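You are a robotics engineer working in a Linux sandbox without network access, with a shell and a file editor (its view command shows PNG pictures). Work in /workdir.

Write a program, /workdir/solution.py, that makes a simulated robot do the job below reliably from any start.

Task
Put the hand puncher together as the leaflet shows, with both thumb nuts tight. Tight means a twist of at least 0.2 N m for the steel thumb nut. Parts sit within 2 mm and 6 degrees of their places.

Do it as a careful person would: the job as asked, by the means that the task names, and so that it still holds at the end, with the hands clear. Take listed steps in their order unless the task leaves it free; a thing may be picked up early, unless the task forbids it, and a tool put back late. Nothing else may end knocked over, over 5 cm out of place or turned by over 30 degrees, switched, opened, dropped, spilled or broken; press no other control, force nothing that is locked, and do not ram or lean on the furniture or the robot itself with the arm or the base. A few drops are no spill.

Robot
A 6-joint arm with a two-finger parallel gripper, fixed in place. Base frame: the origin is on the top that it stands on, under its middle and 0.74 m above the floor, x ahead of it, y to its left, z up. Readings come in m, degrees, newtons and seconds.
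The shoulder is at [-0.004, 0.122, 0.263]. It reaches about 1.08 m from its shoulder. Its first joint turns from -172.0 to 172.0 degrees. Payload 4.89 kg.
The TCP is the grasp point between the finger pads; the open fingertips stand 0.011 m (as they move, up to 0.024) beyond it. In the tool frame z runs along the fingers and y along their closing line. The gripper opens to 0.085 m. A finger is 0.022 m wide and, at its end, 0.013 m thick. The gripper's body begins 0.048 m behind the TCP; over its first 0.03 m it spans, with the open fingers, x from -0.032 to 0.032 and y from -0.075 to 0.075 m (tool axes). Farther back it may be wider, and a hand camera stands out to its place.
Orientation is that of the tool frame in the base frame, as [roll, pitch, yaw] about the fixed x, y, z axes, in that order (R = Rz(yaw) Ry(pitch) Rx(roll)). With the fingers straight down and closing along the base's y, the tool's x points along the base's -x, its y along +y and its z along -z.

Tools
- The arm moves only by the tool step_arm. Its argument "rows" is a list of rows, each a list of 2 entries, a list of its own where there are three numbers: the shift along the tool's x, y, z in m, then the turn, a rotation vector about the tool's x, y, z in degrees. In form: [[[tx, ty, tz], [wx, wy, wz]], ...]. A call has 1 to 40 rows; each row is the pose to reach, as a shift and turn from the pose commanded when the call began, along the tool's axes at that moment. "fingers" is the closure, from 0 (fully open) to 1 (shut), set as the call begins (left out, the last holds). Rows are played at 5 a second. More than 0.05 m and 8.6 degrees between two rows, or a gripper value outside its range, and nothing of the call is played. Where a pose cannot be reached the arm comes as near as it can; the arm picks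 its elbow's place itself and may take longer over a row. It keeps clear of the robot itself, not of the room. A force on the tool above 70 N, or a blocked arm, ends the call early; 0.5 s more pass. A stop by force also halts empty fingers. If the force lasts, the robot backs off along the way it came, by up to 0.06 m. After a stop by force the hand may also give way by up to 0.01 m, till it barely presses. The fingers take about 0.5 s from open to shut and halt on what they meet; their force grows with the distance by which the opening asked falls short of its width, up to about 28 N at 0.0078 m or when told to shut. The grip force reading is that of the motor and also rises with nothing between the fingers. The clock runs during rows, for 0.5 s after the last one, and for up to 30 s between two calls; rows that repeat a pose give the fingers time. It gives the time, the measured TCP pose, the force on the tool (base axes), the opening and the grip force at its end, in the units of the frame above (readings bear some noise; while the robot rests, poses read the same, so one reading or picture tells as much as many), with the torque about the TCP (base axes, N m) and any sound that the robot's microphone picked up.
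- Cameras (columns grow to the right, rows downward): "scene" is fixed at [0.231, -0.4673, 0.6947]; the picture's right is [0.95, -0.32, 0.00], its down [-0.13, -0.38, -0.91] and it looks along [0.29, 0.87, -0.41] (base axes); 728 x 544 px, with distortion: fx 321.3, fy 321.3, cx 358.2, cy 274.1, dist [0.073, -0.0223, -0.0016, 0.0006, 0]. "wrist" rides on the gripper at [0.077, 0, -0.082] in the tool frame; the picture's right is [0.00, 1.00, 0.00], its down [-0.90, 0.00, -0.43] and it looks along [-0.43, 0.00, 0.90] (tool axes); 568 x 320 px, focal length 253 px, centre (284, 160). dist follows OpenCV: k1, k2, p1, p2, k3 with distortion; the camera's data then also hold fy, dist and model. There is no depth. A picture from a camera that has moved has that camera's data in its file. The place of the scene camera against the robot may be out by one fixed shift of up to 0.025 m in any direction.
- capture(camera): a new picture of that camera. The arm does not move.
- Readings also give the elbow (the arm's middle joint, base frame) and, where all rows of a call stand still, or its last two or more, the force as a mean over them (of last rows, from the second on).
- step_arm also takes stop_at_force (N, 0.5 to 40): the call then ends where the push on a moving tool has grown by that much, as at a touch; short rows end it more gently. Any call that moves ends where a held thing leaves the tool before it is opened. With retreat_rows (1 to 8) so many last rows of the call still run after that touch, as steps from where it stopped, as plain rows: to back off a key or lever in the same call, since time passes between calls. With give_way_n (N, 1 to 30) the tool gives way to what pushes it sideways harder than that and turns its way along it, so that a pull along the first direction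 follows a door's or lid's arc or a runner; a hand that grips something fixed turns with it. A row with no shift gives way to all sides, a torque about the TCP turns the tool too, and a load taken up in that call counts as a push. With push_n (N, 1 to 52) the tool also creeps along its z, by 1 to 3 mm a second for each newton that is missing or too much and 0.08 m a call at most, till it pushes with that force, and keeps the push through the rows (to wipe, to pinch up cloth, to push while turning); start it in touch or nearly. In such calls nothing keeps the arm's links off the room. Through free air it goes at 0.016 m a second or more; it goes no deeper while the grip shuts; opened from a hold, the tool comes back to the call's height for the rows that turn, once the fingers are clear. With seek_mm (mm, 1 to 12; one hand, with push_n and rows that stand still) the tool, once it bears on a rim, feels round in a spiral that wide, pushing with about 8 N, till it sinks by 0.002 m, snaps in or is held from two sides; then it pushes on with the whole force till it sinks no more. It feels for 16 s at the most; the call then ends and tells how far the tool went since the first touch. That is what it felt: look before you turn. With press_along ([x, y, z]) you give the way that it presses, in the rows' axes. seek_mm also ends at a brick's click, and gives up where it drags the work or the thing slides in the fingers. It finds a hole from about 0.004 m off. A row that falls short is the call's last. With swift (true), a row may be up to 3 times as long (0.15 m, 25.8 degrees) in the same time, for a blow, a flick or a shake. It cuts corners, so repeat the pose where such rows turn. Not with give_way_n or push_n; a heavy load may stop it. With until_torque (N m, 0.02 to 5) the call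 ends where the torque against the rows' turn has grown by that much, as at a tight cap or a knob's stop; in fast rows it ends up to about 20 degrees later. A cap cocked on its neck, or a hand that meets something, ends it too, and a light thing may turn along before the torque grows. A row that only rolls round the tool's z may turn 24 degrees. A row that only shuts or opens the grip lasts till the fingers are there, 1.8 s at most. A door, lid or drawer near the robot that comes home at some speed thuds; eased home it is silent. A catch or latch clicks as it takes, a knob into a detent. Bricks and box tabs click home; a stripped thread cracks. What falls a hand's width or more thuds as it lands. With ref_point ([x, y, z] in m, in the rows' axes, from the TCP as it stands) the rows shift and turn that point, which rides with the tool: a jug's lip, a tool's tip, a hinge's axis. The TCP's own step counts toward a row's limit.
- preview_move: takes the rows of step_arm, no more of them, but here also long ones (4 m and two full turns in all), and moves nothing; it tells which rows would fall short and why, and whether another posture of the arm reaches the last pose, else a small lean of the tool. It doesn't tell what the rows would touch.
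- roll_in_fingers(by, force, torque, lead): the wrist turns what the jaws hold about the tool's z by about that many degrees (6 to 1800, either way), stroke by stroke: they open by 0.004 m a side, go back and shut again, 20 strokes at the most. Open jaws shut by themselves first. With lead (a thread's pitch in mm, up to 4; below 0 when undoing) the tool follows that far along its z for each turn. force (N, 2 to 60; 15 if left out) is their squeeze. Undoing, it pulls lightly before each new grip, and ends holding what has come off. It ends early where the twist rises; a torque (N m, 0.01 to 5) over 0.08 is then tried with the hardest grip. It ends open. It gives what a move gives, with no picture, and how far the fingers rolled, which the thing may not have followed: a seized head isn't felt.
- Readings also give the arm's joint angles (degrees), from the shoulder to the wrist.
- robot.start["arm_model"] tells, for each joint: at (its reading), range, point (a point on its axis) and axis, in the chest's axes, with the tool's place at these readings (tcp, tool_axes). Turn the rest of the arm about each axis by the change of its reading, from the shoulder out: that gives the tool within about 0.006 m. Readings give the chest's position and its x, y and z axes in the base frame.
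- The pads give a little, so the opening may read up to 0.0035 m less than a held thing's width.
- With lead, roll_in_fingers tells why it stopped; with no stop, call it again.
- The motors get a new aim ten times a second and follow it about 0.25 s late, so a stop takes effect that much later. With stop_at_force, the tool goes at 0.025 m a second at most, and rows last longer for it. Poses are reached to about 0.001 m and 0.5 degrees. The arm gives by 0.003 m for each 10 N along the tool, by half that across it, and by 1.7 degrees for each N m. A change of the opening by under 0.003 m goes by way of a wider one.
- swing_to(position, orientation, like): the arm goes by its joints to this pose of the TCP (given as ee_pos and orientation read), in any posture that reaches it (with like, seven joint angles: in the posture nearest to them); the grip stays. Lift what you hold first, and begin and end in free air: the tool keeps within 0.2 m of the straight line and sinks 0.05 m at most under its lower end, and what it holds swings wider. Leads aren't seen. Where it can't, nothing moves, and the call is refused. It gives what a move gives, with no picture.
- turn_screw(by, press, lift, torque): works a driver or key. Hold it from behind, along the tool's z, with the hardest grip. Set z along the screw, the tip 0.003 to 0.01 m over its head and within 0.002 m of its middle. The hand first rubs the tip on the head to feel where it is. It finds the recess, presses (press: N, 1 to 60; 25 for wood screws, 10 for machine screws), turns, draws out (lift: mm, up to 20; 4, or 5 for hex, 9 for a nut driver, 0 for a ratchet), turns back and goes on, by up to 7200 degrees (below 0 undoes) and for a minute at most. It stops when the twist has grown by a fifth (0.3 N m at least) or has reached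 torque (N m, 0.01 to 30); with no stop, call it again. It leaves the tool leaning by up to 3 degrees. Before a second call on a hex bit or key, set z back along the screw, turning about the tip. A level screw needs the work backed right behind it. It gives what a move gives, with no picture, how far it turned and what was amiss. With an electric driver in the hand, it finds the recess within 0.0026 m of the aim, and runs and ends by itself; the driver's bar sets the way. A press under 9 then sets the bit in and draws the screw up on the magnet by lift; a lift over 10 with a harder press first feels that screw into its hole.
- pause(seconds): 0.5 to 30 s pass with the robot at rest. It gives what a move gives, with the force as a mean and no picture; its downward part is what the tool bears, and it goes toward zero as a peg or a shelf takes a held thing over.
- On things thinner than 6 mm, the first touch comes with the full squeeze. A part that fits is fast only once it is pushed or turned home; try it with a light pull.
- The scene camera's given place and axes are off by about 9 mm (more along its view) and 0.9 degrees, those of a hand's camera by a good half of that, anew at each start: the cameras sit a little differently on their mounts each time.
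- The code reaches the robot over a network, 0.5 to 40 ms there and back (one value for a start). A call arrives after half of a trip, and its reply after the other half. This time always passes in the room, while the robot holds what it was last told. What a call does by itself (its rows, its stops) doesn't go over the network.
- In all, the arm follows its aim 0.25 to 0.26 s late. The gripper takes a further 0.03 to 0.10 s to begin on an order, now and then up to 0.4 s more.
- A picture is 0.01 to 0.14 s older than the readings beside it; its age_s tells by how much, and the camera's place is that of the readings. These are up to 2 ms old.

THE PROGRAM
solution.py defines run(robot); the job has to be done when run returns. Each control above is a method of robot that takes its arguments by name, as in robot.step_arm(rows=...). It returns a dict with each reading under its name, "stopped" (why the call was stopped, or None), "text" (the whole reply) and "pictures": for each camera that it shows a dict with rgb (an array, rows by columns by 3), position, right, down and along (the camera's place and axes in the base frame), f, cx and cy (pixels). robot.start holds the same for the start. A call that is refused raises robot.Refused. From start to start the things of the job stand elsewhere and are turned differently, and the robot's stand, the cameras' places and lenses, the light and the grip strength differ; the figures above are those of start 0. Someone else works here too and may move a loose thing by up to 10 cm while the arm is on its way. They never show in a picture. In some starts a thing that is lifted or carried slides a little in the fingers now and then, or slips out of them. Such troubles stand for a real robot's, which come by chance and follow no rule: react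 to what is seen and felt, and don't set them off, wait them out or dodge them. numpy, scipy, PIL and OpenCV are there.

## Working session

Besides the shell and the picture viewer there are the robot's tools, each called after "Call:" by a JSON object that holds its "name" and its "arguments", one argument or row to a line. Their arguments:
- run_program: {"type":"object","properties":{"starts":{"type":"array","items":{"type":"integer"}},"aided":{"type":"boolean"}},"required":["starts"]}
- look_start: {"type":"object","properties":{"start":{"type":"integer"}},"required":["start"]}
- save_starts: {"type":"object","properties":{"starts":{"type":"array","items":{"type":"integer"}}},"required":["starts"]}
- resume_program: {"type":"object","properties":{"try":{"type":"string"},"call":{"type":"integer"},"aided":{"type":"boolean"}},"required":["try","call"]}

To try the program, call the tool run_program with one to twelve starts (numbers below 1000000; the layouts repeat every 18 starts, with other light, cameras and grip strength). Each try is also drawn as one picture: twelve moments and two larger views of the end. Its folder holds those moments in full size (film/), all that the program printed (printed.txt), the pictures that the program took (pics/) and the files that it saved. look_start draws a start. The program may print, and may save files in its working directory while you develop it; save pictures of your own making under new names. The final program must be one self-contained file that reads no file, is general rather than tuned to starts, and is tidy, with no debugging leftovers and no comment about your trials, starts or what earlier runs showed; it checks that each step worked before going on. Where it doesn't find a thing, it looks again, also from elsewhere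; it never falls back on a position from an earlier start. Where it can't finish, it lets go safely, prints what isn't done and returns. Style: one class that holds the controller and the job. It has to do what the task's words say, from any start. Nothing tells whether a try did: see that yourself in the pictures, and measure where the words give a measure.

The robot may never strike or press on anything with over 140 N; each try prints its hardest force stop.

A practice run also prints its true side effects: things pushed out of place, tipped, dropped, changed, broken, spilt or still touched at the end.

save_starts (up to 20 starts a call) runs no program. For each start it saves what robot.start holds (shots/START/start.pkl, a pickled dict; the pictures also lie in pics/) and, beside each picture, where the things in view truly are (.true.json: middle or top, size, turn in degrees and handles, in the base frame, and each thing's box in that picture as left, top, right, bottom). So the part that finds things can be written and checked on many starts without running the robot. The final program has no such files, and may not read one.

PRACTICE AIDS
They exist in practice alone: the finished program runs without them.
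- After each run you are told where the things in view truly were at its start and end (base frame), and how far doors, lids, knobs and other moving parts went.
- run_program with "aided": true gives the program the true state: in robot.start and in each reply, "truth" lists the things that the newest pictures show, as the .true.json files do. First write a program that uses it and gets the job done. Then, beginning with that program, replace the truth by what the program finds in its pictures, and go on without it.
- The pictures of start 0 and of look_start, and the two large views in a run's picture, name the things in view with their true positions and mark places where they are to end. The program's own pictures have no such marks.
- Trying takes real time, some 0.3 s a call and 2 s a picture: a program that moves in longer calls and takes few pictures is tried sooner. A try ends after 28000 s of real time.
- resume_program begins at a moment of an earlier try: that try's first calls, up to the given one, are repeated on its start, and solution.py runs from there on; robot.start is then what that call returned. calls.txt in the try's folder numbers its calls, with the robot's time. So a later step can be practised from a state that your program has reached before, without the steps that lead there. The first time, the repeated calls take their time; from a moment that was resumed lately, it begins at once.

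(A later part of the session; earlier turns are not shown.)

```bash
cd /workdir; ls; wc -l src/*; cat dev/build.sh; cat src/10_geometry.py src/20_arm.py
```

```text
__pycache__
dev
pics
runs
shots
solution.py
src
start0
  247 src/10_geometry.py
  131 src/20_arm.py
  151 src/30_vision.py
  332 src/35_finding.py
  341 src/40_planning.py
  561 src/50_job.py
 1763 total
#!/bin/sh
cd /workdir
if [ "$1" = dev ]; then cat src/*.py dev/tap.py $2 > solution.py; else cat src/*.py > solution.py; fi
python3 -m py_compile solution.py && wc -l solution.py
"""Assembles the hand puncher: dies, stop strip, guide bar, thumb nuts, springs, pins.

Everything is found with the wrist camera, by colour first and then by fitting edge models
of the parts to its pictures. Grasps and paths are checked against those models.
Lengths are in metres and angles in degrees, unless a name or comment says otherwise.
"""
from collections import Counter
from functools import lru_cache
from itertools import product
from types import SimpleNamespace as Record

import cv2
import numpy as np
from scipy import ndimage
from scipy.linalg import block_diag
from scipy.spatial import ConvexHull, KDTree
from scipy.spatial.transform import Rotation

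MM = 0.001
UP = np.array([0.0, 0.0, 1.0])
FLAT = np.array([1.0, 1.0, 0.0])


# ---------------------------------------------------------------- geometry

def norm(v):
    return np.sqrt(np.square(v).sum(-1))


def unit(v):
    v = np.asarray(v, float)
    return v / np.maximum(norm(v), 1e-12)[..., None]


def turn(axis, degrees):
    return Rotation.from_rotvec(unit(axis) * degrees, degrees=True).as_matrix()


def turn_vector(R):
    return Rotation.from_matrix(R).as_rotvec(degrees=True)


def angle(a, b):
    return np.degrees(np.arccos(np.clip(unit(a) @ unit(b), -1, 1)))


def heading(v):
    return np.degrees(np.arctan2(v[1], v[0]))


def wrap(degrees):
    return (degrees + 180) % 360 - 180


def along(degrees):
    return np.array([np.cos(np.radians(degrees)), np.sin(np.radians(degrees)), 0.0])


def tip_over(a, b):
    """The shortest rotation that takes direction a to direction b."""
    axis = np.cross(a, b)
    return turn(axis if norm(axis) > 1e-9 else np.cross(a, [0.6, 0.8, 0.1]), angle(a, b))


def grid(*axes):
    return np.stack(np.meshgrid(*axes, indexing="ij"), -1).reshape(-1, len(axes))


def spread(low, high, step):
    return np.linspace(low, high, int(np.ceil((high - low) / step - 1e-9)) + 1)


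def circle(x, y, z, radius, count):
    t = (np.arange(count) + 0.5) * 2 * np.pi / count
    out = np.column_stack([np.cos(t), np.sin(t), 0 * t])
    return np.array([x, y, z]) + radius * out, np.cross(UP, out)


def segment(a, b, step):
    a, b = np.array(a, float), np.array(b, float)
    count = max(2, int(round(norm(b - a) / step)))
    t = (np.arange(count)[:, None] + 0.5) / count
    return a + (b - a) * t, np.tile(unit(b - a), (count, 1))


def rectangle(x0, x1, y0, y1):
    return [(x0, y0), (x1, y0), (x1, y1), (x0, y1)]


def raised(corners, z):
    return [(x, y, z) for x, y in corners]


def box_corners(box):
    return grid(box[0:2], box[2:4], box[4:6])


def box_skin(box, step):
    points = grid(*(spread(box[k], box[k + 1], step) for k in (0, 2, 4)))
    return points[(np.isclose(points, box[0::2]) | np.isclose(points, box[1::2])).any(1)]


def drum_rims(drum):
    x, y, radius, *ends = drum
    return np.vstack([circle(x, y, z, radius, 16)[0] for z in ends])


# ---------------------------------------------------------------- models of the things

def shape(colour, boxes=(), drums=(), wedges=(), outlines=(), holes=(), step=8):
    """A model from sizes in mm; its origin is the middle of its underside.

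    boxes: (x0, x1, y0, y1, z0, z1); drums: (x, y, radius, z0, z1); holes: (x, y, z, radius);
    wedges and outlines are lists of corners.
    """
    edges = [segment(a, b, step) for corners in outlines for a, b in zip(corners, corners[1:] + corners[:1])]
    edges += [circle(x, y, z, r, 12 if r < 6 else 20) for x, y, z, r in holes]
    edges += [circle(x, y, z, r, 8 if r < 5 else 24) for x, y, r, z0, z1 in drums if z1 - z0 > 8 for z in (z0, z1)]
    boxes, drums = np.reshape(boxes, (-1, 6)) * MM, np.reshape(drums, (-1, 5)) * MM
    solids = [box_corners(box) for box in boxes] + [np.array(wedge) * MM for wedge in wedges]
    rims = [drum_rims(drum) for drum in drums]
    skin = np.vstack(solids + rims + [box_skin(box, step * MM) for box in boxes])
    return Record(colour=colour, drums=drums, skin=skin, round=not solids,
                  hulls=[np.linspace(solid[:, None], solid, 9).reshape(-1, 3) for solid in solids] + rims,
                  faces=[np.unique(ConvexHull(solid).equations.round(7), axis=0) for solid in solids],
                  points=np.vstack([e[0] for e in edges]) * MM, tangents=np.vstack([e[1] for e in edges]),
                  middle=(skin.min(0) + skin.max(0)) / 2, size=np.ptp(skin, axis=0))


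STRIP_OUTLINE = [(-95, 20.6), (-95, -20.6), (-73, -20.6), (-73, -1.5), (73, -1.5), (73, -20.6), (95, -20.6), (95, 20.6)]
LEAFLET_FACE = [(-210, -96, 1), (210, -96, 1), (210, 57, 265), (-210, 57, 265)]
SHAPES = {
    "base": shape("blue", boxes=[(-100, 100, -50, 50, 0, 17.8)], drums=[(x, 22, 3.8, 17.8, 53.8) for x in (-78, 78)],
                  outlines=[raised(rectangle(-99.9, 99.9, -49.9, 49.9), 17.6)],
                  holes=[(x, -15, 17.6, 11.4) for x in (-34, 34)]),
    "strip": shape("white", boxes=[(-95, 95, -1.5, 20.6, 0, 13), (-95, -73, -20.6, 20.6, 0, 13), (73, 95, -20.6, 20.6, 0, 13)],
                   outlines=[raised(STRIP_OUTLINE, z) for z in (0, 13)],
                   holes=[(x, 9.5, 13, 4.2) for x in (-78, 78)], step=6),
    "bar": shape("steel", boxes=[(-95, 95, -29.1, 29.1, 0, 14)],
                 outlines=[raised(rectangle(-95, 95, -29.1, 29.1), z) for z in (0, 14)],
                 holes=[(x, 18.4, 14, 4.2) for x in (-78, 78)] + [(x, -18.6, 14, 9.9) for x in (-34, 34)], step=7),
    "die": shape("brass", drums=[(0, 0, 10.85, 0.8, 16.2)], holes=[(0, 0, z, 3.9) for z in (0, 17)]),
    "nut": shape("steel", drums=[(0, 0, 13.05, 3.2, 14.7), (0, 0, 6.5, 0, 3.2)],
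                 holes=[(0, 0, 0, 6.5), (0, 0, 0, 4.4), (0, 0, 15, 4.4)]),
    "spring": shape("red", drums=[(0, 0, 9.25, 0.6, 19.4)], holes=[(0, 0, z, 3.6) for z in (0, 20)]),
    "pin": shape("black", drums=[(0, 0, 13.6, 31.5, 44), (0, 0, 8.8, 44, 48.6), (0, 0, 2.85, 0, 31.5)],
                 holes=[(0, 0, 48.6, 8.8)]),
    "board": shape("wood", boxes=[(-150, 150, -105, 105, 0, 9), (93, 137, -15, 95, 9, 41)],
                   outlines=[raised(rectangle(-150, 150, -105, 105), 8.8), raised(rectangle(93, 137, -15, 95), 41)],
                   holes=[(115, y, 41, 3.7) for y in (10, 70)], step=10),
    "leaflet": shape("white", wedges=[LEAFLET_FACE + [(-210, 97, 0), (210, 97, 0)]], outlines=[LEAFLET_FACE], step=20),
    "clutter": shape(None, boxes=[(190, 420, 50, 350, 0, 245)], outlines=[raised(rectangle(190, 420, 50, 350), 0)], step=80),
}
REVERSIBLE = ("die", "strip", "spring")


def body(kind, R, p):
    return Record(kind=kind, shape=SHAPES[kind], R=np.array(R, float), p=np.array(p, float))


def centred(kind, R, centre):
    return body(kind, R, centre - R @ SHAPES[kind].middle)


def carried(thing, p, R):
    """A thing given in a frame, as it stands when that frame is at p with the axes R."""
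    return body(thing.kind, R @ thing.R, p + R @ thing.p)


def relative(thing, p, R):
    return body(thing.kind, R.T @ thing.R, (thing.p - p) @ R)


def members(thing, riders):
    """A thing together with the parts that ride on it, which are given in its frame."""
    return [thing] + [carried(rider, thing.p, thing.R) for rider in riders]


def without(things, *left_out):
    return [thing for thing in things if not any(thing is other for other in left_out)]


def centre(thing):
    return thing.p + thing.R @ thing.shape.middle


def skin(thing):
    return thing.shape.skin @ thing.R.T + thing.p


def tilt(thing):
    return angle(thing.R[:, 2], UP)


def distance(points, thing):
    """How far the points lie outside a thing; never more than in truth."""
    local = (points - thing.p) @ thing.R
    gaps = [(local @ faces[:, :3].T + faces[:, 3]).max(-1) for faces in thing.shape.faces]
    for x, y, radius, z0, z1 in thing.shape.drums:
        height = local[..., 2]
        gaps.append(np.maximum(norm(local[..., :2] - [x, y]) - radius, np.maximum(z0 - height, height - z1)))
    return np.min(gaps, axis=0)


def ground(point, things):
    """The height of the highest surface over a point of the table."""
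    column = point * FLAT + np.arange(0, 80, 0.5)[:, None] * MM * UP
    return max([0.0] + [column[distance(column, thing) < 0.2 * MM, 2].max(initial=0) for thing in things])


def edges(thing, eye):
    """Points and tangents of the edges of a thing, with its round sides as seen from the eye."""
    points, tangents = [thing.shape.points], [thing.shape.tangents]
    local = (eye - thing.p) @ thing.R
    for x, y, radius, z0, z1 in thing.shape.drums:
        to_eye = (local - [x, y, 0]) * FLAT
        if norm(to_eye) > 1.5 * radius and z1 - z0 > 8 * MM:
            ahead, out = radius / norm(to_eye), unit(to_eye)
            for side in (-1, 1):
                foot = [x, y, 0] + radius * (ahead * out + side * np.sqrt(1 - ahead ** 2) * np.array([-out[1], out[0], 0]))
                line = segment(foot + z0 * UP, foot + z1 * UP, 3 * MM)
                points.append(line[0])
                tangents.append(line[1])
    return np.vstack(points) @ thing.R.T + thing.p, np.vstack(tangents) @ thing.R.T


def hidden(points, eye, things, shrink=0.25 * MM):
    """Which points have one of the things between them and the eye."""
    out = np.zeros(len(points), bool)
    sight = unit(points - eye)
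    for thing in things:
        offset = centre(thing) - eye
        if not (offset @ offset - (sight @ offset) ** 2 < thing.shape.size @ thing.shape.size / 4).any():
            continue
        start = (points - thing.p) @ thing.R
        ray = (eye - thing.p) @ thing.R - start + 1e-12
        for faces in thing.shape.faces:
            rate = ray @ faces[:, :3].T
            t = -(start @ faces[:, :3].T + faces[:, 3] + shrink) / rate
            out |= np.where(rate < 0, t, 0).max(1) < np.where(rate > 0, t, 1).min(1)
        for x, y, radius, z0, z1 in thing.shape.drums:
            offset = start[:, :2] - [x, y]
            t0, t1 = (z0 + shrink - start[:, 2]) / ray[:, 2], (z1 - shrink - start[:, 2]) / ray[:, 2]
            low, high = np.maximum(np.minimum(t0, t1), 0), np.minimum(np.maximum(t0, t1), 1)
            nearest = np.clip(-(offset * ray[:, :2]).sum(1) / (ray[:, :2] ** 2).sum(1), low, high)
            out |= (low < high) & (norm(offset + nearest[:, None] * ray[:, :2]) < radius - shrink)
    return out


# ---------------------------------------------------------------- arm and hand

SHOULDER = np.array([0.06, 0.0, 0.263])
UPPER_ARM, FOREARM, SIDE_STEP, WRIST_STEP, HAND_LENGTH = 0.425, 0.392, 0.134, 0.1, 0.242
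LONGEST_SPAN = 0.813
FAR = 1.11  # parts that lie farther out are hard to grasp
ROLL_LIMIT = 171
FULL_OPENING = 0.0855
TALLEST_PART = 0.05
PAD_HALF_WIDTH = 0.011
CAMERA_PLACE = np.array([0.077, 0.0, -0.082])
HAND_BOXES = np.array([(-38, 38, -42, 42, -150, -60), (64, 98, -17, 17, -110, -78), (-58, -30, -20, 20, -122, -78)]) * MM


def tool_axes(facing, lean=0.0):
    """Fingers down, the camera looking toward `facing`; a positive lean swings the fingers that way."""
    return turn(UP, facing) @ turn([0, 1, 0], 180 - lean)


def wrist_frame(p, z):
    wrist = p - HAND_LENGTH * z
    reach = (wrist - SHOULDER) * FLAT
    left = along(90 + heading(reach) - np.degrees(np.arcsin(min(SIDE_STEP / norm(reach), 1))))
    return wrist, left, unit(np.cross(z, left))


def posture(p, R):
    """Where the arm's joints lie for a tool pose, the angle of the last one, and whether the arm can do it.

    Its `span` runs from the shoulder to the wrist; its `room` is how far the wrist keeps off the robot's body.
    """
    wrist, left, link = wrist_frame(p, R[:, 2])
    knuckle = wrist - WRIST_STEP * link - SIDE_STEP * left
    span = norm(knuckle - SHOULDER)
    way = (knuckle - SHOULDER) / span
    part = min((UPPER_ARM ** 2 - FOREARM ** 2 + span ** 2) / (2 * span), UPPER_ARM)
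    room = min(norm((knuckle - SHOULDER) * FLAT) - np.interp(knuckle[2], [0.16, 0.21], [0.29, 0.17]), knuckle[0] - 0.005)
    elbow = SHOULDER + part * way + np.sqrt(UPPER_ARM ** 2 - part ** 2) * np.cross(way, left)
    roll = np.degrees(np.arctan2(link @ R[:, 1], -link @ R[:, 0]))
    return Record(joints=[wrist, wrist - WRIST_STEP * link, knuckle, elbow], roll=roll, span=span, room=room,
                  possible=room > 0 and span < LONGEST_SPAN and abs(roll) < ROLL_LIMIT)


def comfortable(pose):
    """Whether a pose leaves the arm room for small corrections and a lift."""
    arm = posture(*pose)
    return arm.room > 0.015 and arm.span < LONGEST_SPAN - 0.005 and abs(arm.roll) < ROLL_LIMIT - 5


def rolled(p, z, roll):
    """The tool's axes at p, given its z and the angle of the last joint."""
    x = turn(z, roll) @ -wrist_frame(p, z)[2]
    return np.column_stack([x, np.cross(z, x), z])


def between(start, end, step=0.04):
    """Poses along a straight line, eased at both ends; the last joint never passes its stop."""
    (p0, R0), (p1, R1) = start, end
    if norm(p1 - p0) < 0.1 * MM and np.allclose(R0, R1, atol=1e-3):
        return []
    roll0, roll1 = posture(*start).roll, posture(*end).roll
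    count = int(np.ceil(max(norm(p1 - p0) / step, norm(turn_vector(R0.T @ R1)) / 7, abs(roll1 - roll0) / 9, 1)))
    while True:
        shares = np.cumsum([1, 2] + [3] * (count - 1) + [2, 1]) / (3 * count + 3)
        poses = [start]
        for t in shares:
            p = p0 + t * (p1 - p0)
            poses.append((p, rolled(p, unit(R0[:, 2] + t * (R1 - R0)[:, 2]), roll0 + t * (roll1 - roll0))))
        if all(norm(turn_vector(a[1].T @ b[1])) < 7.8 for a, b in zip(poses, poses[1:])):
            return poses[1:]
        count += 1 + count // 8


def finger_depth(opening):
    """How far the fingertips stand beyond the TCP."""
    return 0.0243 - 0.055 * (1 - np.sqrt(1 - ((opening / 2 - 0.005) / 0.05715) ** 2))


def finger_boxes(opening):
    """The pads, the links and the knuckles of both fingers as boxes in the tool frame."""
    y, z = opening / 2, finger_depth(opening)
    one = np.array([(-0.011, 0.011, y, y + 0.013, z - 0.040, z),
                    (-0.014, 0.014, y + 0.005, y + 0.031, z - 0.062, z - 0.036),
                    (-0.020, 0.020, y + 0.001, y + 0.020, z - 0.062, z - 0.040),
                    (-0.020, 0.020, 0.0, max(y + 0.033, 0.066), -0.105, z - 0.060)])
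    return np.stack([one, one[:, [0, 1, 3, 2, 4, 5]] * [1, 1, -1, -1, 1, 1]], 1).reshape(-1, 6)


@lru_cache(maxsize=None)
def hand_points(opening_mm):
    """Points all over the hand in the tool frame, and the room that each of them needs."""
    boxes = finger_boxes(opening_mm * MM)
    groups = [(boxes[:2], 5, 0), (boxes[2:6], 11, 2), (boxes[6:], 16, 4), (HAND_BOXES, 18, 5)]
    skins = [(box_skin(box, step * MM), room * MM) for group, step, room in groups for box in group]
    return np.vstack([s for s, _ in skins]), np.concatenate([np.full(len(s), room) for s, room in skins])


def clearance(pose, opening, things, held=None, floor=0.0):
    """The least gap from hand, arm and held part to the floor and the things; -1 if out of reach."""
    p, R = pose
    arm = posture(p, R)
    if not arm.possible:
        return -1.0
    points, room = hand_points(round(opening / MM))
    if held:
        points, room = np.vstack([points, skin(held)]), np.r_[room, np.zeros(len(held.shape.skin))]
    flange = np.linspace(p - 0.15 * R[:, 2], arm.joints[0], 3)
    wrist = np.vstack([np.linspace(a, b, 5) for a, b in zip(arm.joints[:2], arm.joints[1:])])
    forearm = np.linspace(*arm.joints[2:], 12)
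    points = np.vstack([points @ R.T + p, flange, wrist, forearm])
    room = np.r_[room, np.repeat([0.05, 0.068, 0.055], [len(flange), len(wrist), len(forearm)])]
    least = (points[:, 2] - room).min() - floor
    for thing in things:
        near = norm(points - centre(thing)) - room < norm(thing.shape.size) / 2 + least
        if near.any():
            least = min(least, (distance(points[near], thing) - room[near]).min())
    return least


def shifted(pose, shift):
    return pose[0] + shift, pose[1]


def lifted(pose, height):
    """The pose raised to a height, and drawn in as far as the arm's length demands."""
    p, R = shifted(pose, max(height - pose[0][2], 0) * UP)
    while p[2] > pose[0][2] and posture(p, R).span > LONGEST_SPAN - 0.002 and norm(p * FLAT) > 0.5:
        p = p - 0.003 * unit(p * FLAT)
    return p, R
```

```bash
cd /workdir; cat src/40_planning.py
```

```text
# ---------------------------------------------------------------- ways through the air

SKIM = 0.01
CARRYING_STEP = 0.013


def sunk(pose, start, opening, things, held, gap):
    """How far a pose may sink before hand or part come within a gap of something; None if they are within it already.

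    Near the start of a way, where the part lay among its neighbours, a smaller gap will do.
    """
    gap *= min(0.3 + norm((pose[0] - start[0]) * FLAT) / 0.03, 1)
    depth, trial = None, 0
    while (spare := clearance(shifted(pose, -trial * UP), opening, things, held) - gap) > 0:
        depth, trial = trial, trial + max(spare - MM, 2 * MM)
    return depth


def detour(poses, opening, things, held, table):
    """A clear way bent sideways, so that the held part goes round tall things and keeps off the table's edge."""
    def hazard(pose):
        depth, part = sunk(pose, poses[0], opening, things, held, 1.4 * SKIM), carried(held, *pose)
        if depth is None:
            return np.inf
        to_edge = -(table.hull @ [*centre(part)[:2], 1]).max()
        return (0.1 + ((skin(part)[:, 2].min() - depth) / 0.05) ** 2) * (1 + (max(0.1 - to_edge, 0) / 0.04) ** 2)

    lanes = np.arange(-10, 11)
    shifts = lanes[:, None] * CARRYING_STEP * np.cross(UP, along(heading(poses[-1][0] - poses[0][0])))
    hazards = np.array([[hazard(shifted(pose, shift)) for shift in shifts] for pose in poses]) + 0.003 * abs(lanes)
    straight = lanes.argmax() // 2
    hazards[:, straight] = np.minimum(hazards[:, straight], 100)
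    ahead = np.full(hazards.shape, np.inf)
    ahead[-1, straight] = 0
    for _ in range(hazards.size):
        ahead = np.minimum(ahead, hazards + ndimage.minimum_filter(ahead, 3))
    cells, every = [(0, straight)], grid(range(len(poses)), range(len(lanes)))
    while ahead[cells[-1]] > 0:
        cells.append(min(map(tuple, every[abs(every - cells[-1]).max(1) == 1]), key=lambda cell: ahead[cell]))
    points = np.array([poses[row][0] + shifts[lane] for row, lane in cells])
    points[1:-1] = (points[:-2] + points[1:-1] + points[2:]) / 3
    return [(point, poses[row][1]) for point, (row, _) in zip(points, cells)]


def lowered(poses, first, last, opening, things, held):
    """A clear way let down, by gentle slopes, till the held part skims over the things; its ends keep the given heights."""
    heights = np.array([pose[0][2] - (sunk(pose, poses[0], opening, things, held, SKIM) or 0) for pose in poses])
    heights[[0, -1]] = np.maximum(heights[[0, -1]], [first, last])
    rows = np.arange(len(poses))
    heights = (heights - 0.01 * np.maximum(abs(rows - rows[:, None]) - 1, 0)).max(1)
    return [(np.r_[p[:2], height], R) for (p, R), height in zip(poses, heights)]


def route(start, end, opening, things, held, table):
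    """The poses of the lowest clear way up, across and down; None if there is none.

    A part is carried slowly, and one that could roll away also very low, so that it comes to no harm if it slips.
    """
    floor, margin, step = (0.014, 0.016, CARRYING_STEP) if held else (TALLEST_PART, 0.012, 0.04)
    for height in (0, *np.arange(0.04, 0.145, 0.01), 0.16, 0.19, 0.23, 0.28, 0.34, 0.42):
        a, b = lifted(start, height), lifted(end, height)
        if any(clearance(pose, opening, things, held, floor) < margin for pose in [a] + between(a, b, 0.015)[::-1]):
            continue
        if all(clearance(pose, opening, things) > 0 for pose in between(end, b, 0.01)[2:]):
            across = [a] + between(a, b, step)
            if held and held.shape.round:
                across = detour(across, opening, things, held, table)
                across = lowered(across, start[0][2] + 0.006, end[0][2], opening, things, held)
            return between(start, across[0], 0.02) + across[1:] + between(across[-1], end, 0.02) + [end]
    return None


# ---------------------------------------------------------------- grasps and viewpoints

def empty_slots():
    """The parts' places in the base's frame in the leaflet's order, with how far each part travels down into its place."""
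    slots = []
    for kind, xs, y, z, depth in (("die", (-34, 34), -15, 11.4, 6.5), ("strip", (0,), 12.5, 18, 36), ("bar", (0,), 3.6, 31, 23),
                                  ("nut", (-78, 78), 22, 45, 9), ("spring", (-34, 34), -15, 42, 3),
                                  ("pin", (-34, 34), -15, 31.8, 30.2)):
        for x in xs:
            slot = body(kind, np.eye(3), np.array([x, y, z]) * MM)
            slot.depth, slot.filled, slot.tight = depth * MM, False, False
            slots.append(slot)
    return slots


def covers(upper, lower):
    return ((lower.kind, upper.kind) in (("die", "bar"), ("strip", "bar"), ("bar", "nut"), ("spring", "pin"))
            and (lower.kind != "spring" or upper.p[0] == lower.p[0]))


def grip(width, y, z0, z1, lowest, steepest, offsets=(0,)):
    """Where the pads take a part (mm): on a line from z0 to z1, shifted along x by one of the offsets.

    To fit the part, their tips stay above `lowest` and the tool within `steepest` degrees of its axis.
    """
    line = np.linspace([0, y, z0], [0, y, z1], 12)
    return Record(width=width * MM, line=line * MM, lowest=lowest * MM, steepest=steepest, offsets=np.array(offsets) * MM)


GRIPS = {"die": grip(22, 0, 1, 16, 8, 16), "spring": grip(19, 0, 1, 19, 6, 16), "nut": grip(26.8, 0, 4, 14, 2.5, 1),
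         "pin": grip(27.5, 0, 32, 44, 28, 56), "bar": grip(58.2, 0, 1, 13, 2.5, 16, (0, -8, 8, -25, 25)),
         "strip": grip(22, 9.55, 1, 12, 2.5, 16, (0, -12, 12, -30, 30, -50, 50))}
EAR_GRIP = grip(41.2, 0, 1, 12, 2.5, 16, (-84, 84))  # on the broad ends of the strip
APPROACH = 0.045
RELEASE_GAP = 0.008
UPRIGHT, EITHER_END, LYING = (0,), (0, 180), (90, -90)
STANCES = {"die": (EITHER_END, LYING), "nut": (UPRIGHT, LYING, EITHER_END), "spring": (EITHER_END, LYING),
           "pin": (LYING, UPRIGHT), "strip": (EITHER_END,), "bar": (UPRIGHT,)}


def flipped(part):
    return centred(part.kind, part.R @ turn([0, 1, 0], 180), centre(part))


def width_askew(spec, skew):
    """The gap between the pads when they hold a long part that many degrees askew."""
    return spec.width / np.cos(np.radians(skew)) + 2 * PAD_HALF_WIDTH * np.tan(np.radians(skew))


def closings(part, spec, freely):
    """The lines along which the fingers may close on a part, as (direction, width, price).

    Freely, a round part may also be taken by its ends, and a long one askew.
    """
    width, axis = spec.width, part.R[:, 2]
    if part.shape.round:
        level = unit(np.cross(UP, axis)) if tilt(part) % 179 > 1 else part.R[:, 0]
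        lines = [(turn(axis, a) @ level, width, 0) for a in range(0, 180, 15)]
        lines += [(axis, part.shape.size[2], 3)] * freely
    else:
        lines = [(part.R[:, 1], width, 0)]
        for skew in (0, -12, 12, -24, 24) * freely:
            lines.append((turn(UP, skew) @ unit(part.R[:, 1] * FLAT), width_askew(spec, abs(skew)), 1 + 0.15 * abs(skew)))
    return [(side * y, width, price) for y, width, price in lines for side in (1, -1) if abs(y[2]) < 0.4]


def grasp_options(part, spec, steepest):
    """Ways to take a part with the tool at most `steepest` degrees off its axis, each with a cost."""
    variants = [part, flipped(part)] if part.kind in REVERSIBLE and tilt(part) > 70 else [part]
    for variant, (y, width, price) in product(variants, closings(part, spec, steepest > 90)):
        axis = variant.R[:, 2]
        by_its_ends = abs(y @ axis) > 0.7
        toward = UP if by_its_ends else axis
        for z in Rotation.from_rotvec(np.outer(range(0, 360, 3), y), degrees=True).apply(unit(y * (y @ toward) - toward)):
            slant = angle(z, -axis)
            if z[2] > -0.48 or slant > steepest:
                continue
            cost = price + 0.025 * slant + 0.008 * angle(z, -UP) + 3 * abs(y[2])
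            line = centre(part) + np.linspace(-6, 6, 12)[:, None] * MM * z if by_its_ends else spec.line @ variant.R.T + variant.p
            for offset in spec.offsets if steepest > 90 else spec.offsets[:3]:
                yield Record(part=variant, spec=spec, R=np.column_stack([np.cross(y, z), y, z]), width=width,
                             line=line + offset * variant.R[:, 0], cost=cost + 30 * abs(offset))


def pad_place(grasp, lowest, floor):
    """The fingertips' place that covers most of the grip line and stays high enough, and the share covered."""
    part, R = grasp.part, grasp.R
    shifts = grid(np.arange(-8, 9), [0], np.arange(-4, 14, 0.5)) * MM
    tips = grasp.line.mean(0) + shifts @ R.T
    high = (((tips - part.p) @ part.R[:, 2] - PAD_HALF_WIDTH * abs(R[:, 0] @ part.R[:, 2]) >= lowest - 1e-6)
            & (tips[:, 2] - PAD_HALF_WIDTH * abs(R[2, 0]) >= floor))
    local = (grasp.line - tips[:, None]) @ R
    inside = np.minimum(PAD_HALF_WIDTH - 1.5 * MM - abs(local[..., 0]), -local[..., 2])
    cover = high * np.clip(inside / (4 * MM) + 0.5, 0, 1).mean(1)
    best = np.argmax(cover - abs(shifts) @ [12, 0, 3])
    return tips[best], cover[best]


def gripped(part, spec, pose, width):
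    """A part in the tool frame, once the pads have centred it and squared it up as far as their gap tells."""
    held, y = relative(part, *pose), np.array([0.0, 1.0, 0.0])
    middle = spec.line.mean(0)
    if not part.shape.round:
        side, skews = y * np.sign(held.R[1, 1]), np.arange(5, 40)
        left = np.interp(width, width_askew(spec, skews), skews, left=0) / max(angle(held.R[:, 1], side), 5)
        square = tip_over(held.R[:, 1], side + min(left, 1) * (held.R[:, 1] - side))
    elif abs(held.R[1, 2]) > 0.7:
        square, middle = tip_over(held.R[:, 2], y * np.sign(held.R[1, 2])), part.shape.middle
    else:
        square = tip_over(held.R[:, 2], held.R[:, 2] * (1 - y))
    R = square @ held.R
    held = body(part.kind, R, (held.p + held.R @ middle) * (1 - y) - R @ middle)
    held.width = width
    return held


def holding(held, goal):
    """The tool pose that puts the held part on the goal."""
    R = goal.R @ held.R.T
    return goal.p - R @ held.p, R


def tightness(pose, opening, things):
    """A cost for coming close to things beside the hand."""
    return 200 * max(0, 0.007 - clearance(shifted(pose, 0.006 * UP), opening, things))


def effort(start, end):
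    """A cost for rolling the wrist far and for folding the arm up."""
    arm = posture(*end)
    return 0.002 * abs(arm.roll - posture(*start).roll) + 15 * max(0, 0.26 - arm.span)


def cheapest(options, surcharge):
    """The option with the least cost plus surcharge; a surcharge of None rules an option out."""
    best, least = None, np.inf
    for option in sorted(options, key=lambda o: o.cost):
        if option.cost >= least:
            break
        extra = surcharge(option)
        if extra is not None and option.cost + extra < least:
            best, least = option, option.cost + extra
    if best:
        best.cost = least
    return best


def plan_insertion(held, start, goal, things):
    """The tool's pose with the held part on its goal; round parts may turn on the spot."""
    opening = held.width + RELEASE_GAP
    poses = [holding(held, body(goal.kind, turn(UP, yaw) @ goal.R, goal.p))
             for yaw in (range(0, 360, 20) if held.shape.round else [0])]

    def surcharge(option):
        if min(clearance(shifted(option.pose, rise * UP), opening, things) for rise in (0, 0.05)) > 0.3 * MM:
            return tightness(option.pose, opening, things)
    return cheapest([Record(pose=pose, cost=effort(start, pose)) for pose in poses if comfortable(pose)], surcharge)


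def free_spots(table, near, things):
    """Places on bare cloth, the best first: roomy ones, well within reach and close to a point."""
    cells = table.cells[(norm(table.cells) > 0.38) & (norm(table.cells) < 0.9)]
    room = np.min([table.to_rim(cells)[0]] + [distance(cells + 0.012 * UP, thing) for thing in things], axis=0)
    costs = norm(cells - near) + 5 * np.maximum(0.09 - room, 0) + 10 * (room < 0.035)
    spots = []
    while len(spots) < 20 and costs.min() < 10:
        spots.append(cells[costs.argmin()])
        costs[norm(cells - spots[-1]) < 0.045] = np.inf
    return spots


def plan_set_down(held, start, slopes, spots, table, things):
    """A tool pose that puts the held part on one of the spots, its axis at about one of the slopes,
    where it can be taken up again."""
    pitch = np.degrees(np.arctan2(held.R[0, 2], held.R[2, 2]))
    by_its_ends = abs(held.R[1, 2]) > 0.7
    points, room = hand_points(round((held.width + RELEASE_GAP) / MM))
    options = []
    for slope, slack in product(slopes, (0, -8, 8, -16, 16) if held.shape.round else (0,)):
        lean = slack if by_its_ends else wrap(180 + pitch - slope - slack)
        R = tool_axes(0, lean)
        part = carried(held, np.zeros(3), R)
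        foot = centre(part) * FLAT + skin(part)[:, 2].min() * UP
        if abs(lean) < 60 and (points @ R[2] - room).min() > foot[2] + 0.3 * MM and (slopes == LYING or not by_its_ends):
            options += [Record(R=R, foot=foot, way=way, spot=spot, cost=0.06 * rank + 0.04 * abs(slack))
                        for rank, spot in enumerate(spots) for way in range(0, 360, 30)]

    def surcharge(option):
        spin = turn(UP, option.way)
        option.pose = option.spot - spin @ option.foot, spin @ option.R
        part = carried(held, *option.pose)
        poses = [(shifted(option.pose, 0.015 * UP), held)]
        if slopes == LYING:
            poses.append(((centre(part) + 0.02 * UP, tool_axes(heading(part.R[:, 2]), -50)), None))
        if (all(comfortable(pose) for pose, _ in poses) and table.to_rim(skin(part) * FLAT)[0].min() > 0.01
                and all(clearance(pose, held.width + 0.014, things, load) > 0.008 for pose, load in poses)):
            one_grip_only = not held.shape.round and abs(posture(option.pose[0], tool_axes(option.way)).roll) % 150 < 30
            return 0.4 * sum(effort(start, pose) for pose, _ in poses) + one_grip_only
    return cheapest(options, surcharge)


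def plan_rake(held, start, part, things):
    """A tool pose that sets an ear of the held strip behind a far part, and the stroke that draws the part within reach."""
    options = []
    for slew, end, height, radius in product(range(-40, 41, 10), (1, -1), (2, 6, 11), (FAR - 0.025, FAR - 0.005)):
        way = heading(part.p) + slew
        R = turn(UP, way + 90 - 90 * end)
        pose = holding(held, body("strip", R, centre(part) * FLAT - R @ (np.array([53 * end, -16, -height]) * MM)))
        stroke = ((radius - norm(centre(part))) / np.cos(np.radians(slew)) - 0.009) * along(way)
        options.append(Record(pose=pose, stroke=stroke, cost=0.01 * abs(slew) + 0.05 * height + 20 * (radius - FAR + 0.025)))

    def surcharge(option):
        shifts = np.linspace(0 * UP, option.stroke, 4)
        if (comfortable(option.pose) and all(distance(centre(part) + shifts, thing).min() > 0.018 for thing in things)
                and all(clearance(shifted(option.pose, shift), held.width, things, held) > 1.5 * MM for shift in shifts)):
            return effort(start, option.pose)
    return cheapest(options, surcharge)


def plan_grasp(part, start, steepest, lowest, plan_release, things, failed=()):
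    """The best grasp that can be reached, that is unlike the failed ones, and for which `plan_release` finds a way to let go."""
    floor = skin(part)[:, 2].min() + 1.5 * MM
    upright = body(part.kind, np.eye(3), np.zeros(3))
    best_cover = pad_place(Record(part=upright, R=tool_axes(0), line=GRIPS[part.kind].line), lowest, 1.5 * MM)[1]

    def surcharge(grasp):
        least = floor
        for rise in np.array([2, 3, 4, 5, 0]) * MM:
            tips, cover = pad_place(grasp, lowest, least)
            least = tips[2] - PAD_HALF_WIDTH * abs(grasp.R[2, 0]) + rise
            pose = grasp.pose = tips - finger_depth(grasp.width) * grasp.R[:, 2], grasp.R
            steps = [shifted(pose, -back * grasp.R[:, 2]) for back in np.linspace(0, APPROACH, 4)]
            if cover < 0.33 or not comfortable(pose) or posture(*steps[-1]).room < 0.015:
                return None
            lifts = all(clearance(shifted(pose, up * UP), grasp.width, things) > 0.5 * MM for up in (0, 0.012, 0.025))
            for gap, price in ((0.014, 0), (0.008, 0.4)) if lifts else ():
                grasp.opening = min(grasp.width + gap, FULL_OPENING)
                if all(clearance(step, grasp.opening, things + [grasp.part]) > 0.5 * MM for step in steps):
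                    release = plan_release(gripped(grasp.part, grasp.spec, pose, grasp.width), pose)
                    repeats = sum(norm(p - pose[0]) < 0.012 and norm(turn_vector(R.T @ pose[1])) < 20 for p, R in failed)
                    return release and (price + 3 * max(0, best_cover - cover) + effort(start, pose) + 1.5 * repeats
                                        + tightness(pose, grasp.opening, things) + 0.5 * release.cost)
    specs = [GRIPS[part.kind]] + [EAR_GRIP] * (part.kind == "strip" and steepest > 90)
    return cheapest([option for spec in specs for option in grasp_options(part, spec, steepest)], surcharge)


def plan_view(target, reach, start, things, earlier=(), facing=None):
    """A tool pose from which the camera sees the target, from another side than in the earlier views."""
    rays = [unit([-0.3, side, 1]) for side in (0, -0.45, 0.45)] + [unit([-0.8, 0, 1])]
    facings = [facing] if facing is not None else heading(-start[1][:, 0] * FLAT) + np.arange(0, 360, 30)
    options = []
    for way, lean, ray, longer in product(facings, (0, -15, 15, -30, 30, -45), rays, (1, 1.25, 1.6)):
        R = tool_axes(way, lean)
        eye = target - R @ ray * reach * longer
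        pose = eye - R @ CAMERA_PLACE, R
        alike = sum(max(0, 42 - angle(eye - target, view.p - target)) for view in earlier)
        cost = (0.004 * norm(turn_vector(start[1].T @ R)) + 0.004 * abs(lean) + norm(pose[0] - start[0]) + 0.4 * abs(ray[1])
                + 2 * (longer - 1) + 0.04 * alike + 0.03 * max(0, angle(eye - target, UP) - 30))
        options.append(Record(pose=pose, eye=eye, cost=cost))
    ring = circle(*target, 0.012, 8)[0]
    blockers = [thing for thing in things if distance(target, thing) > 0.004]

    def surcharge(option):
        above = (lifted(option.pose, option.pose[0][2] + rise) for rise in (0, 0.025, 0.05, 0.1))
        if comfortable(option.pose) and all(clearance(pose, FULL_OPENING, things, floor=TALLEST_PART) > 0.014 for pose in above):
            return effort(start, option.pose) + 3 * hidden(ring, option.eye, blockers).mean()
    return cheapest(options, surcharge)
```

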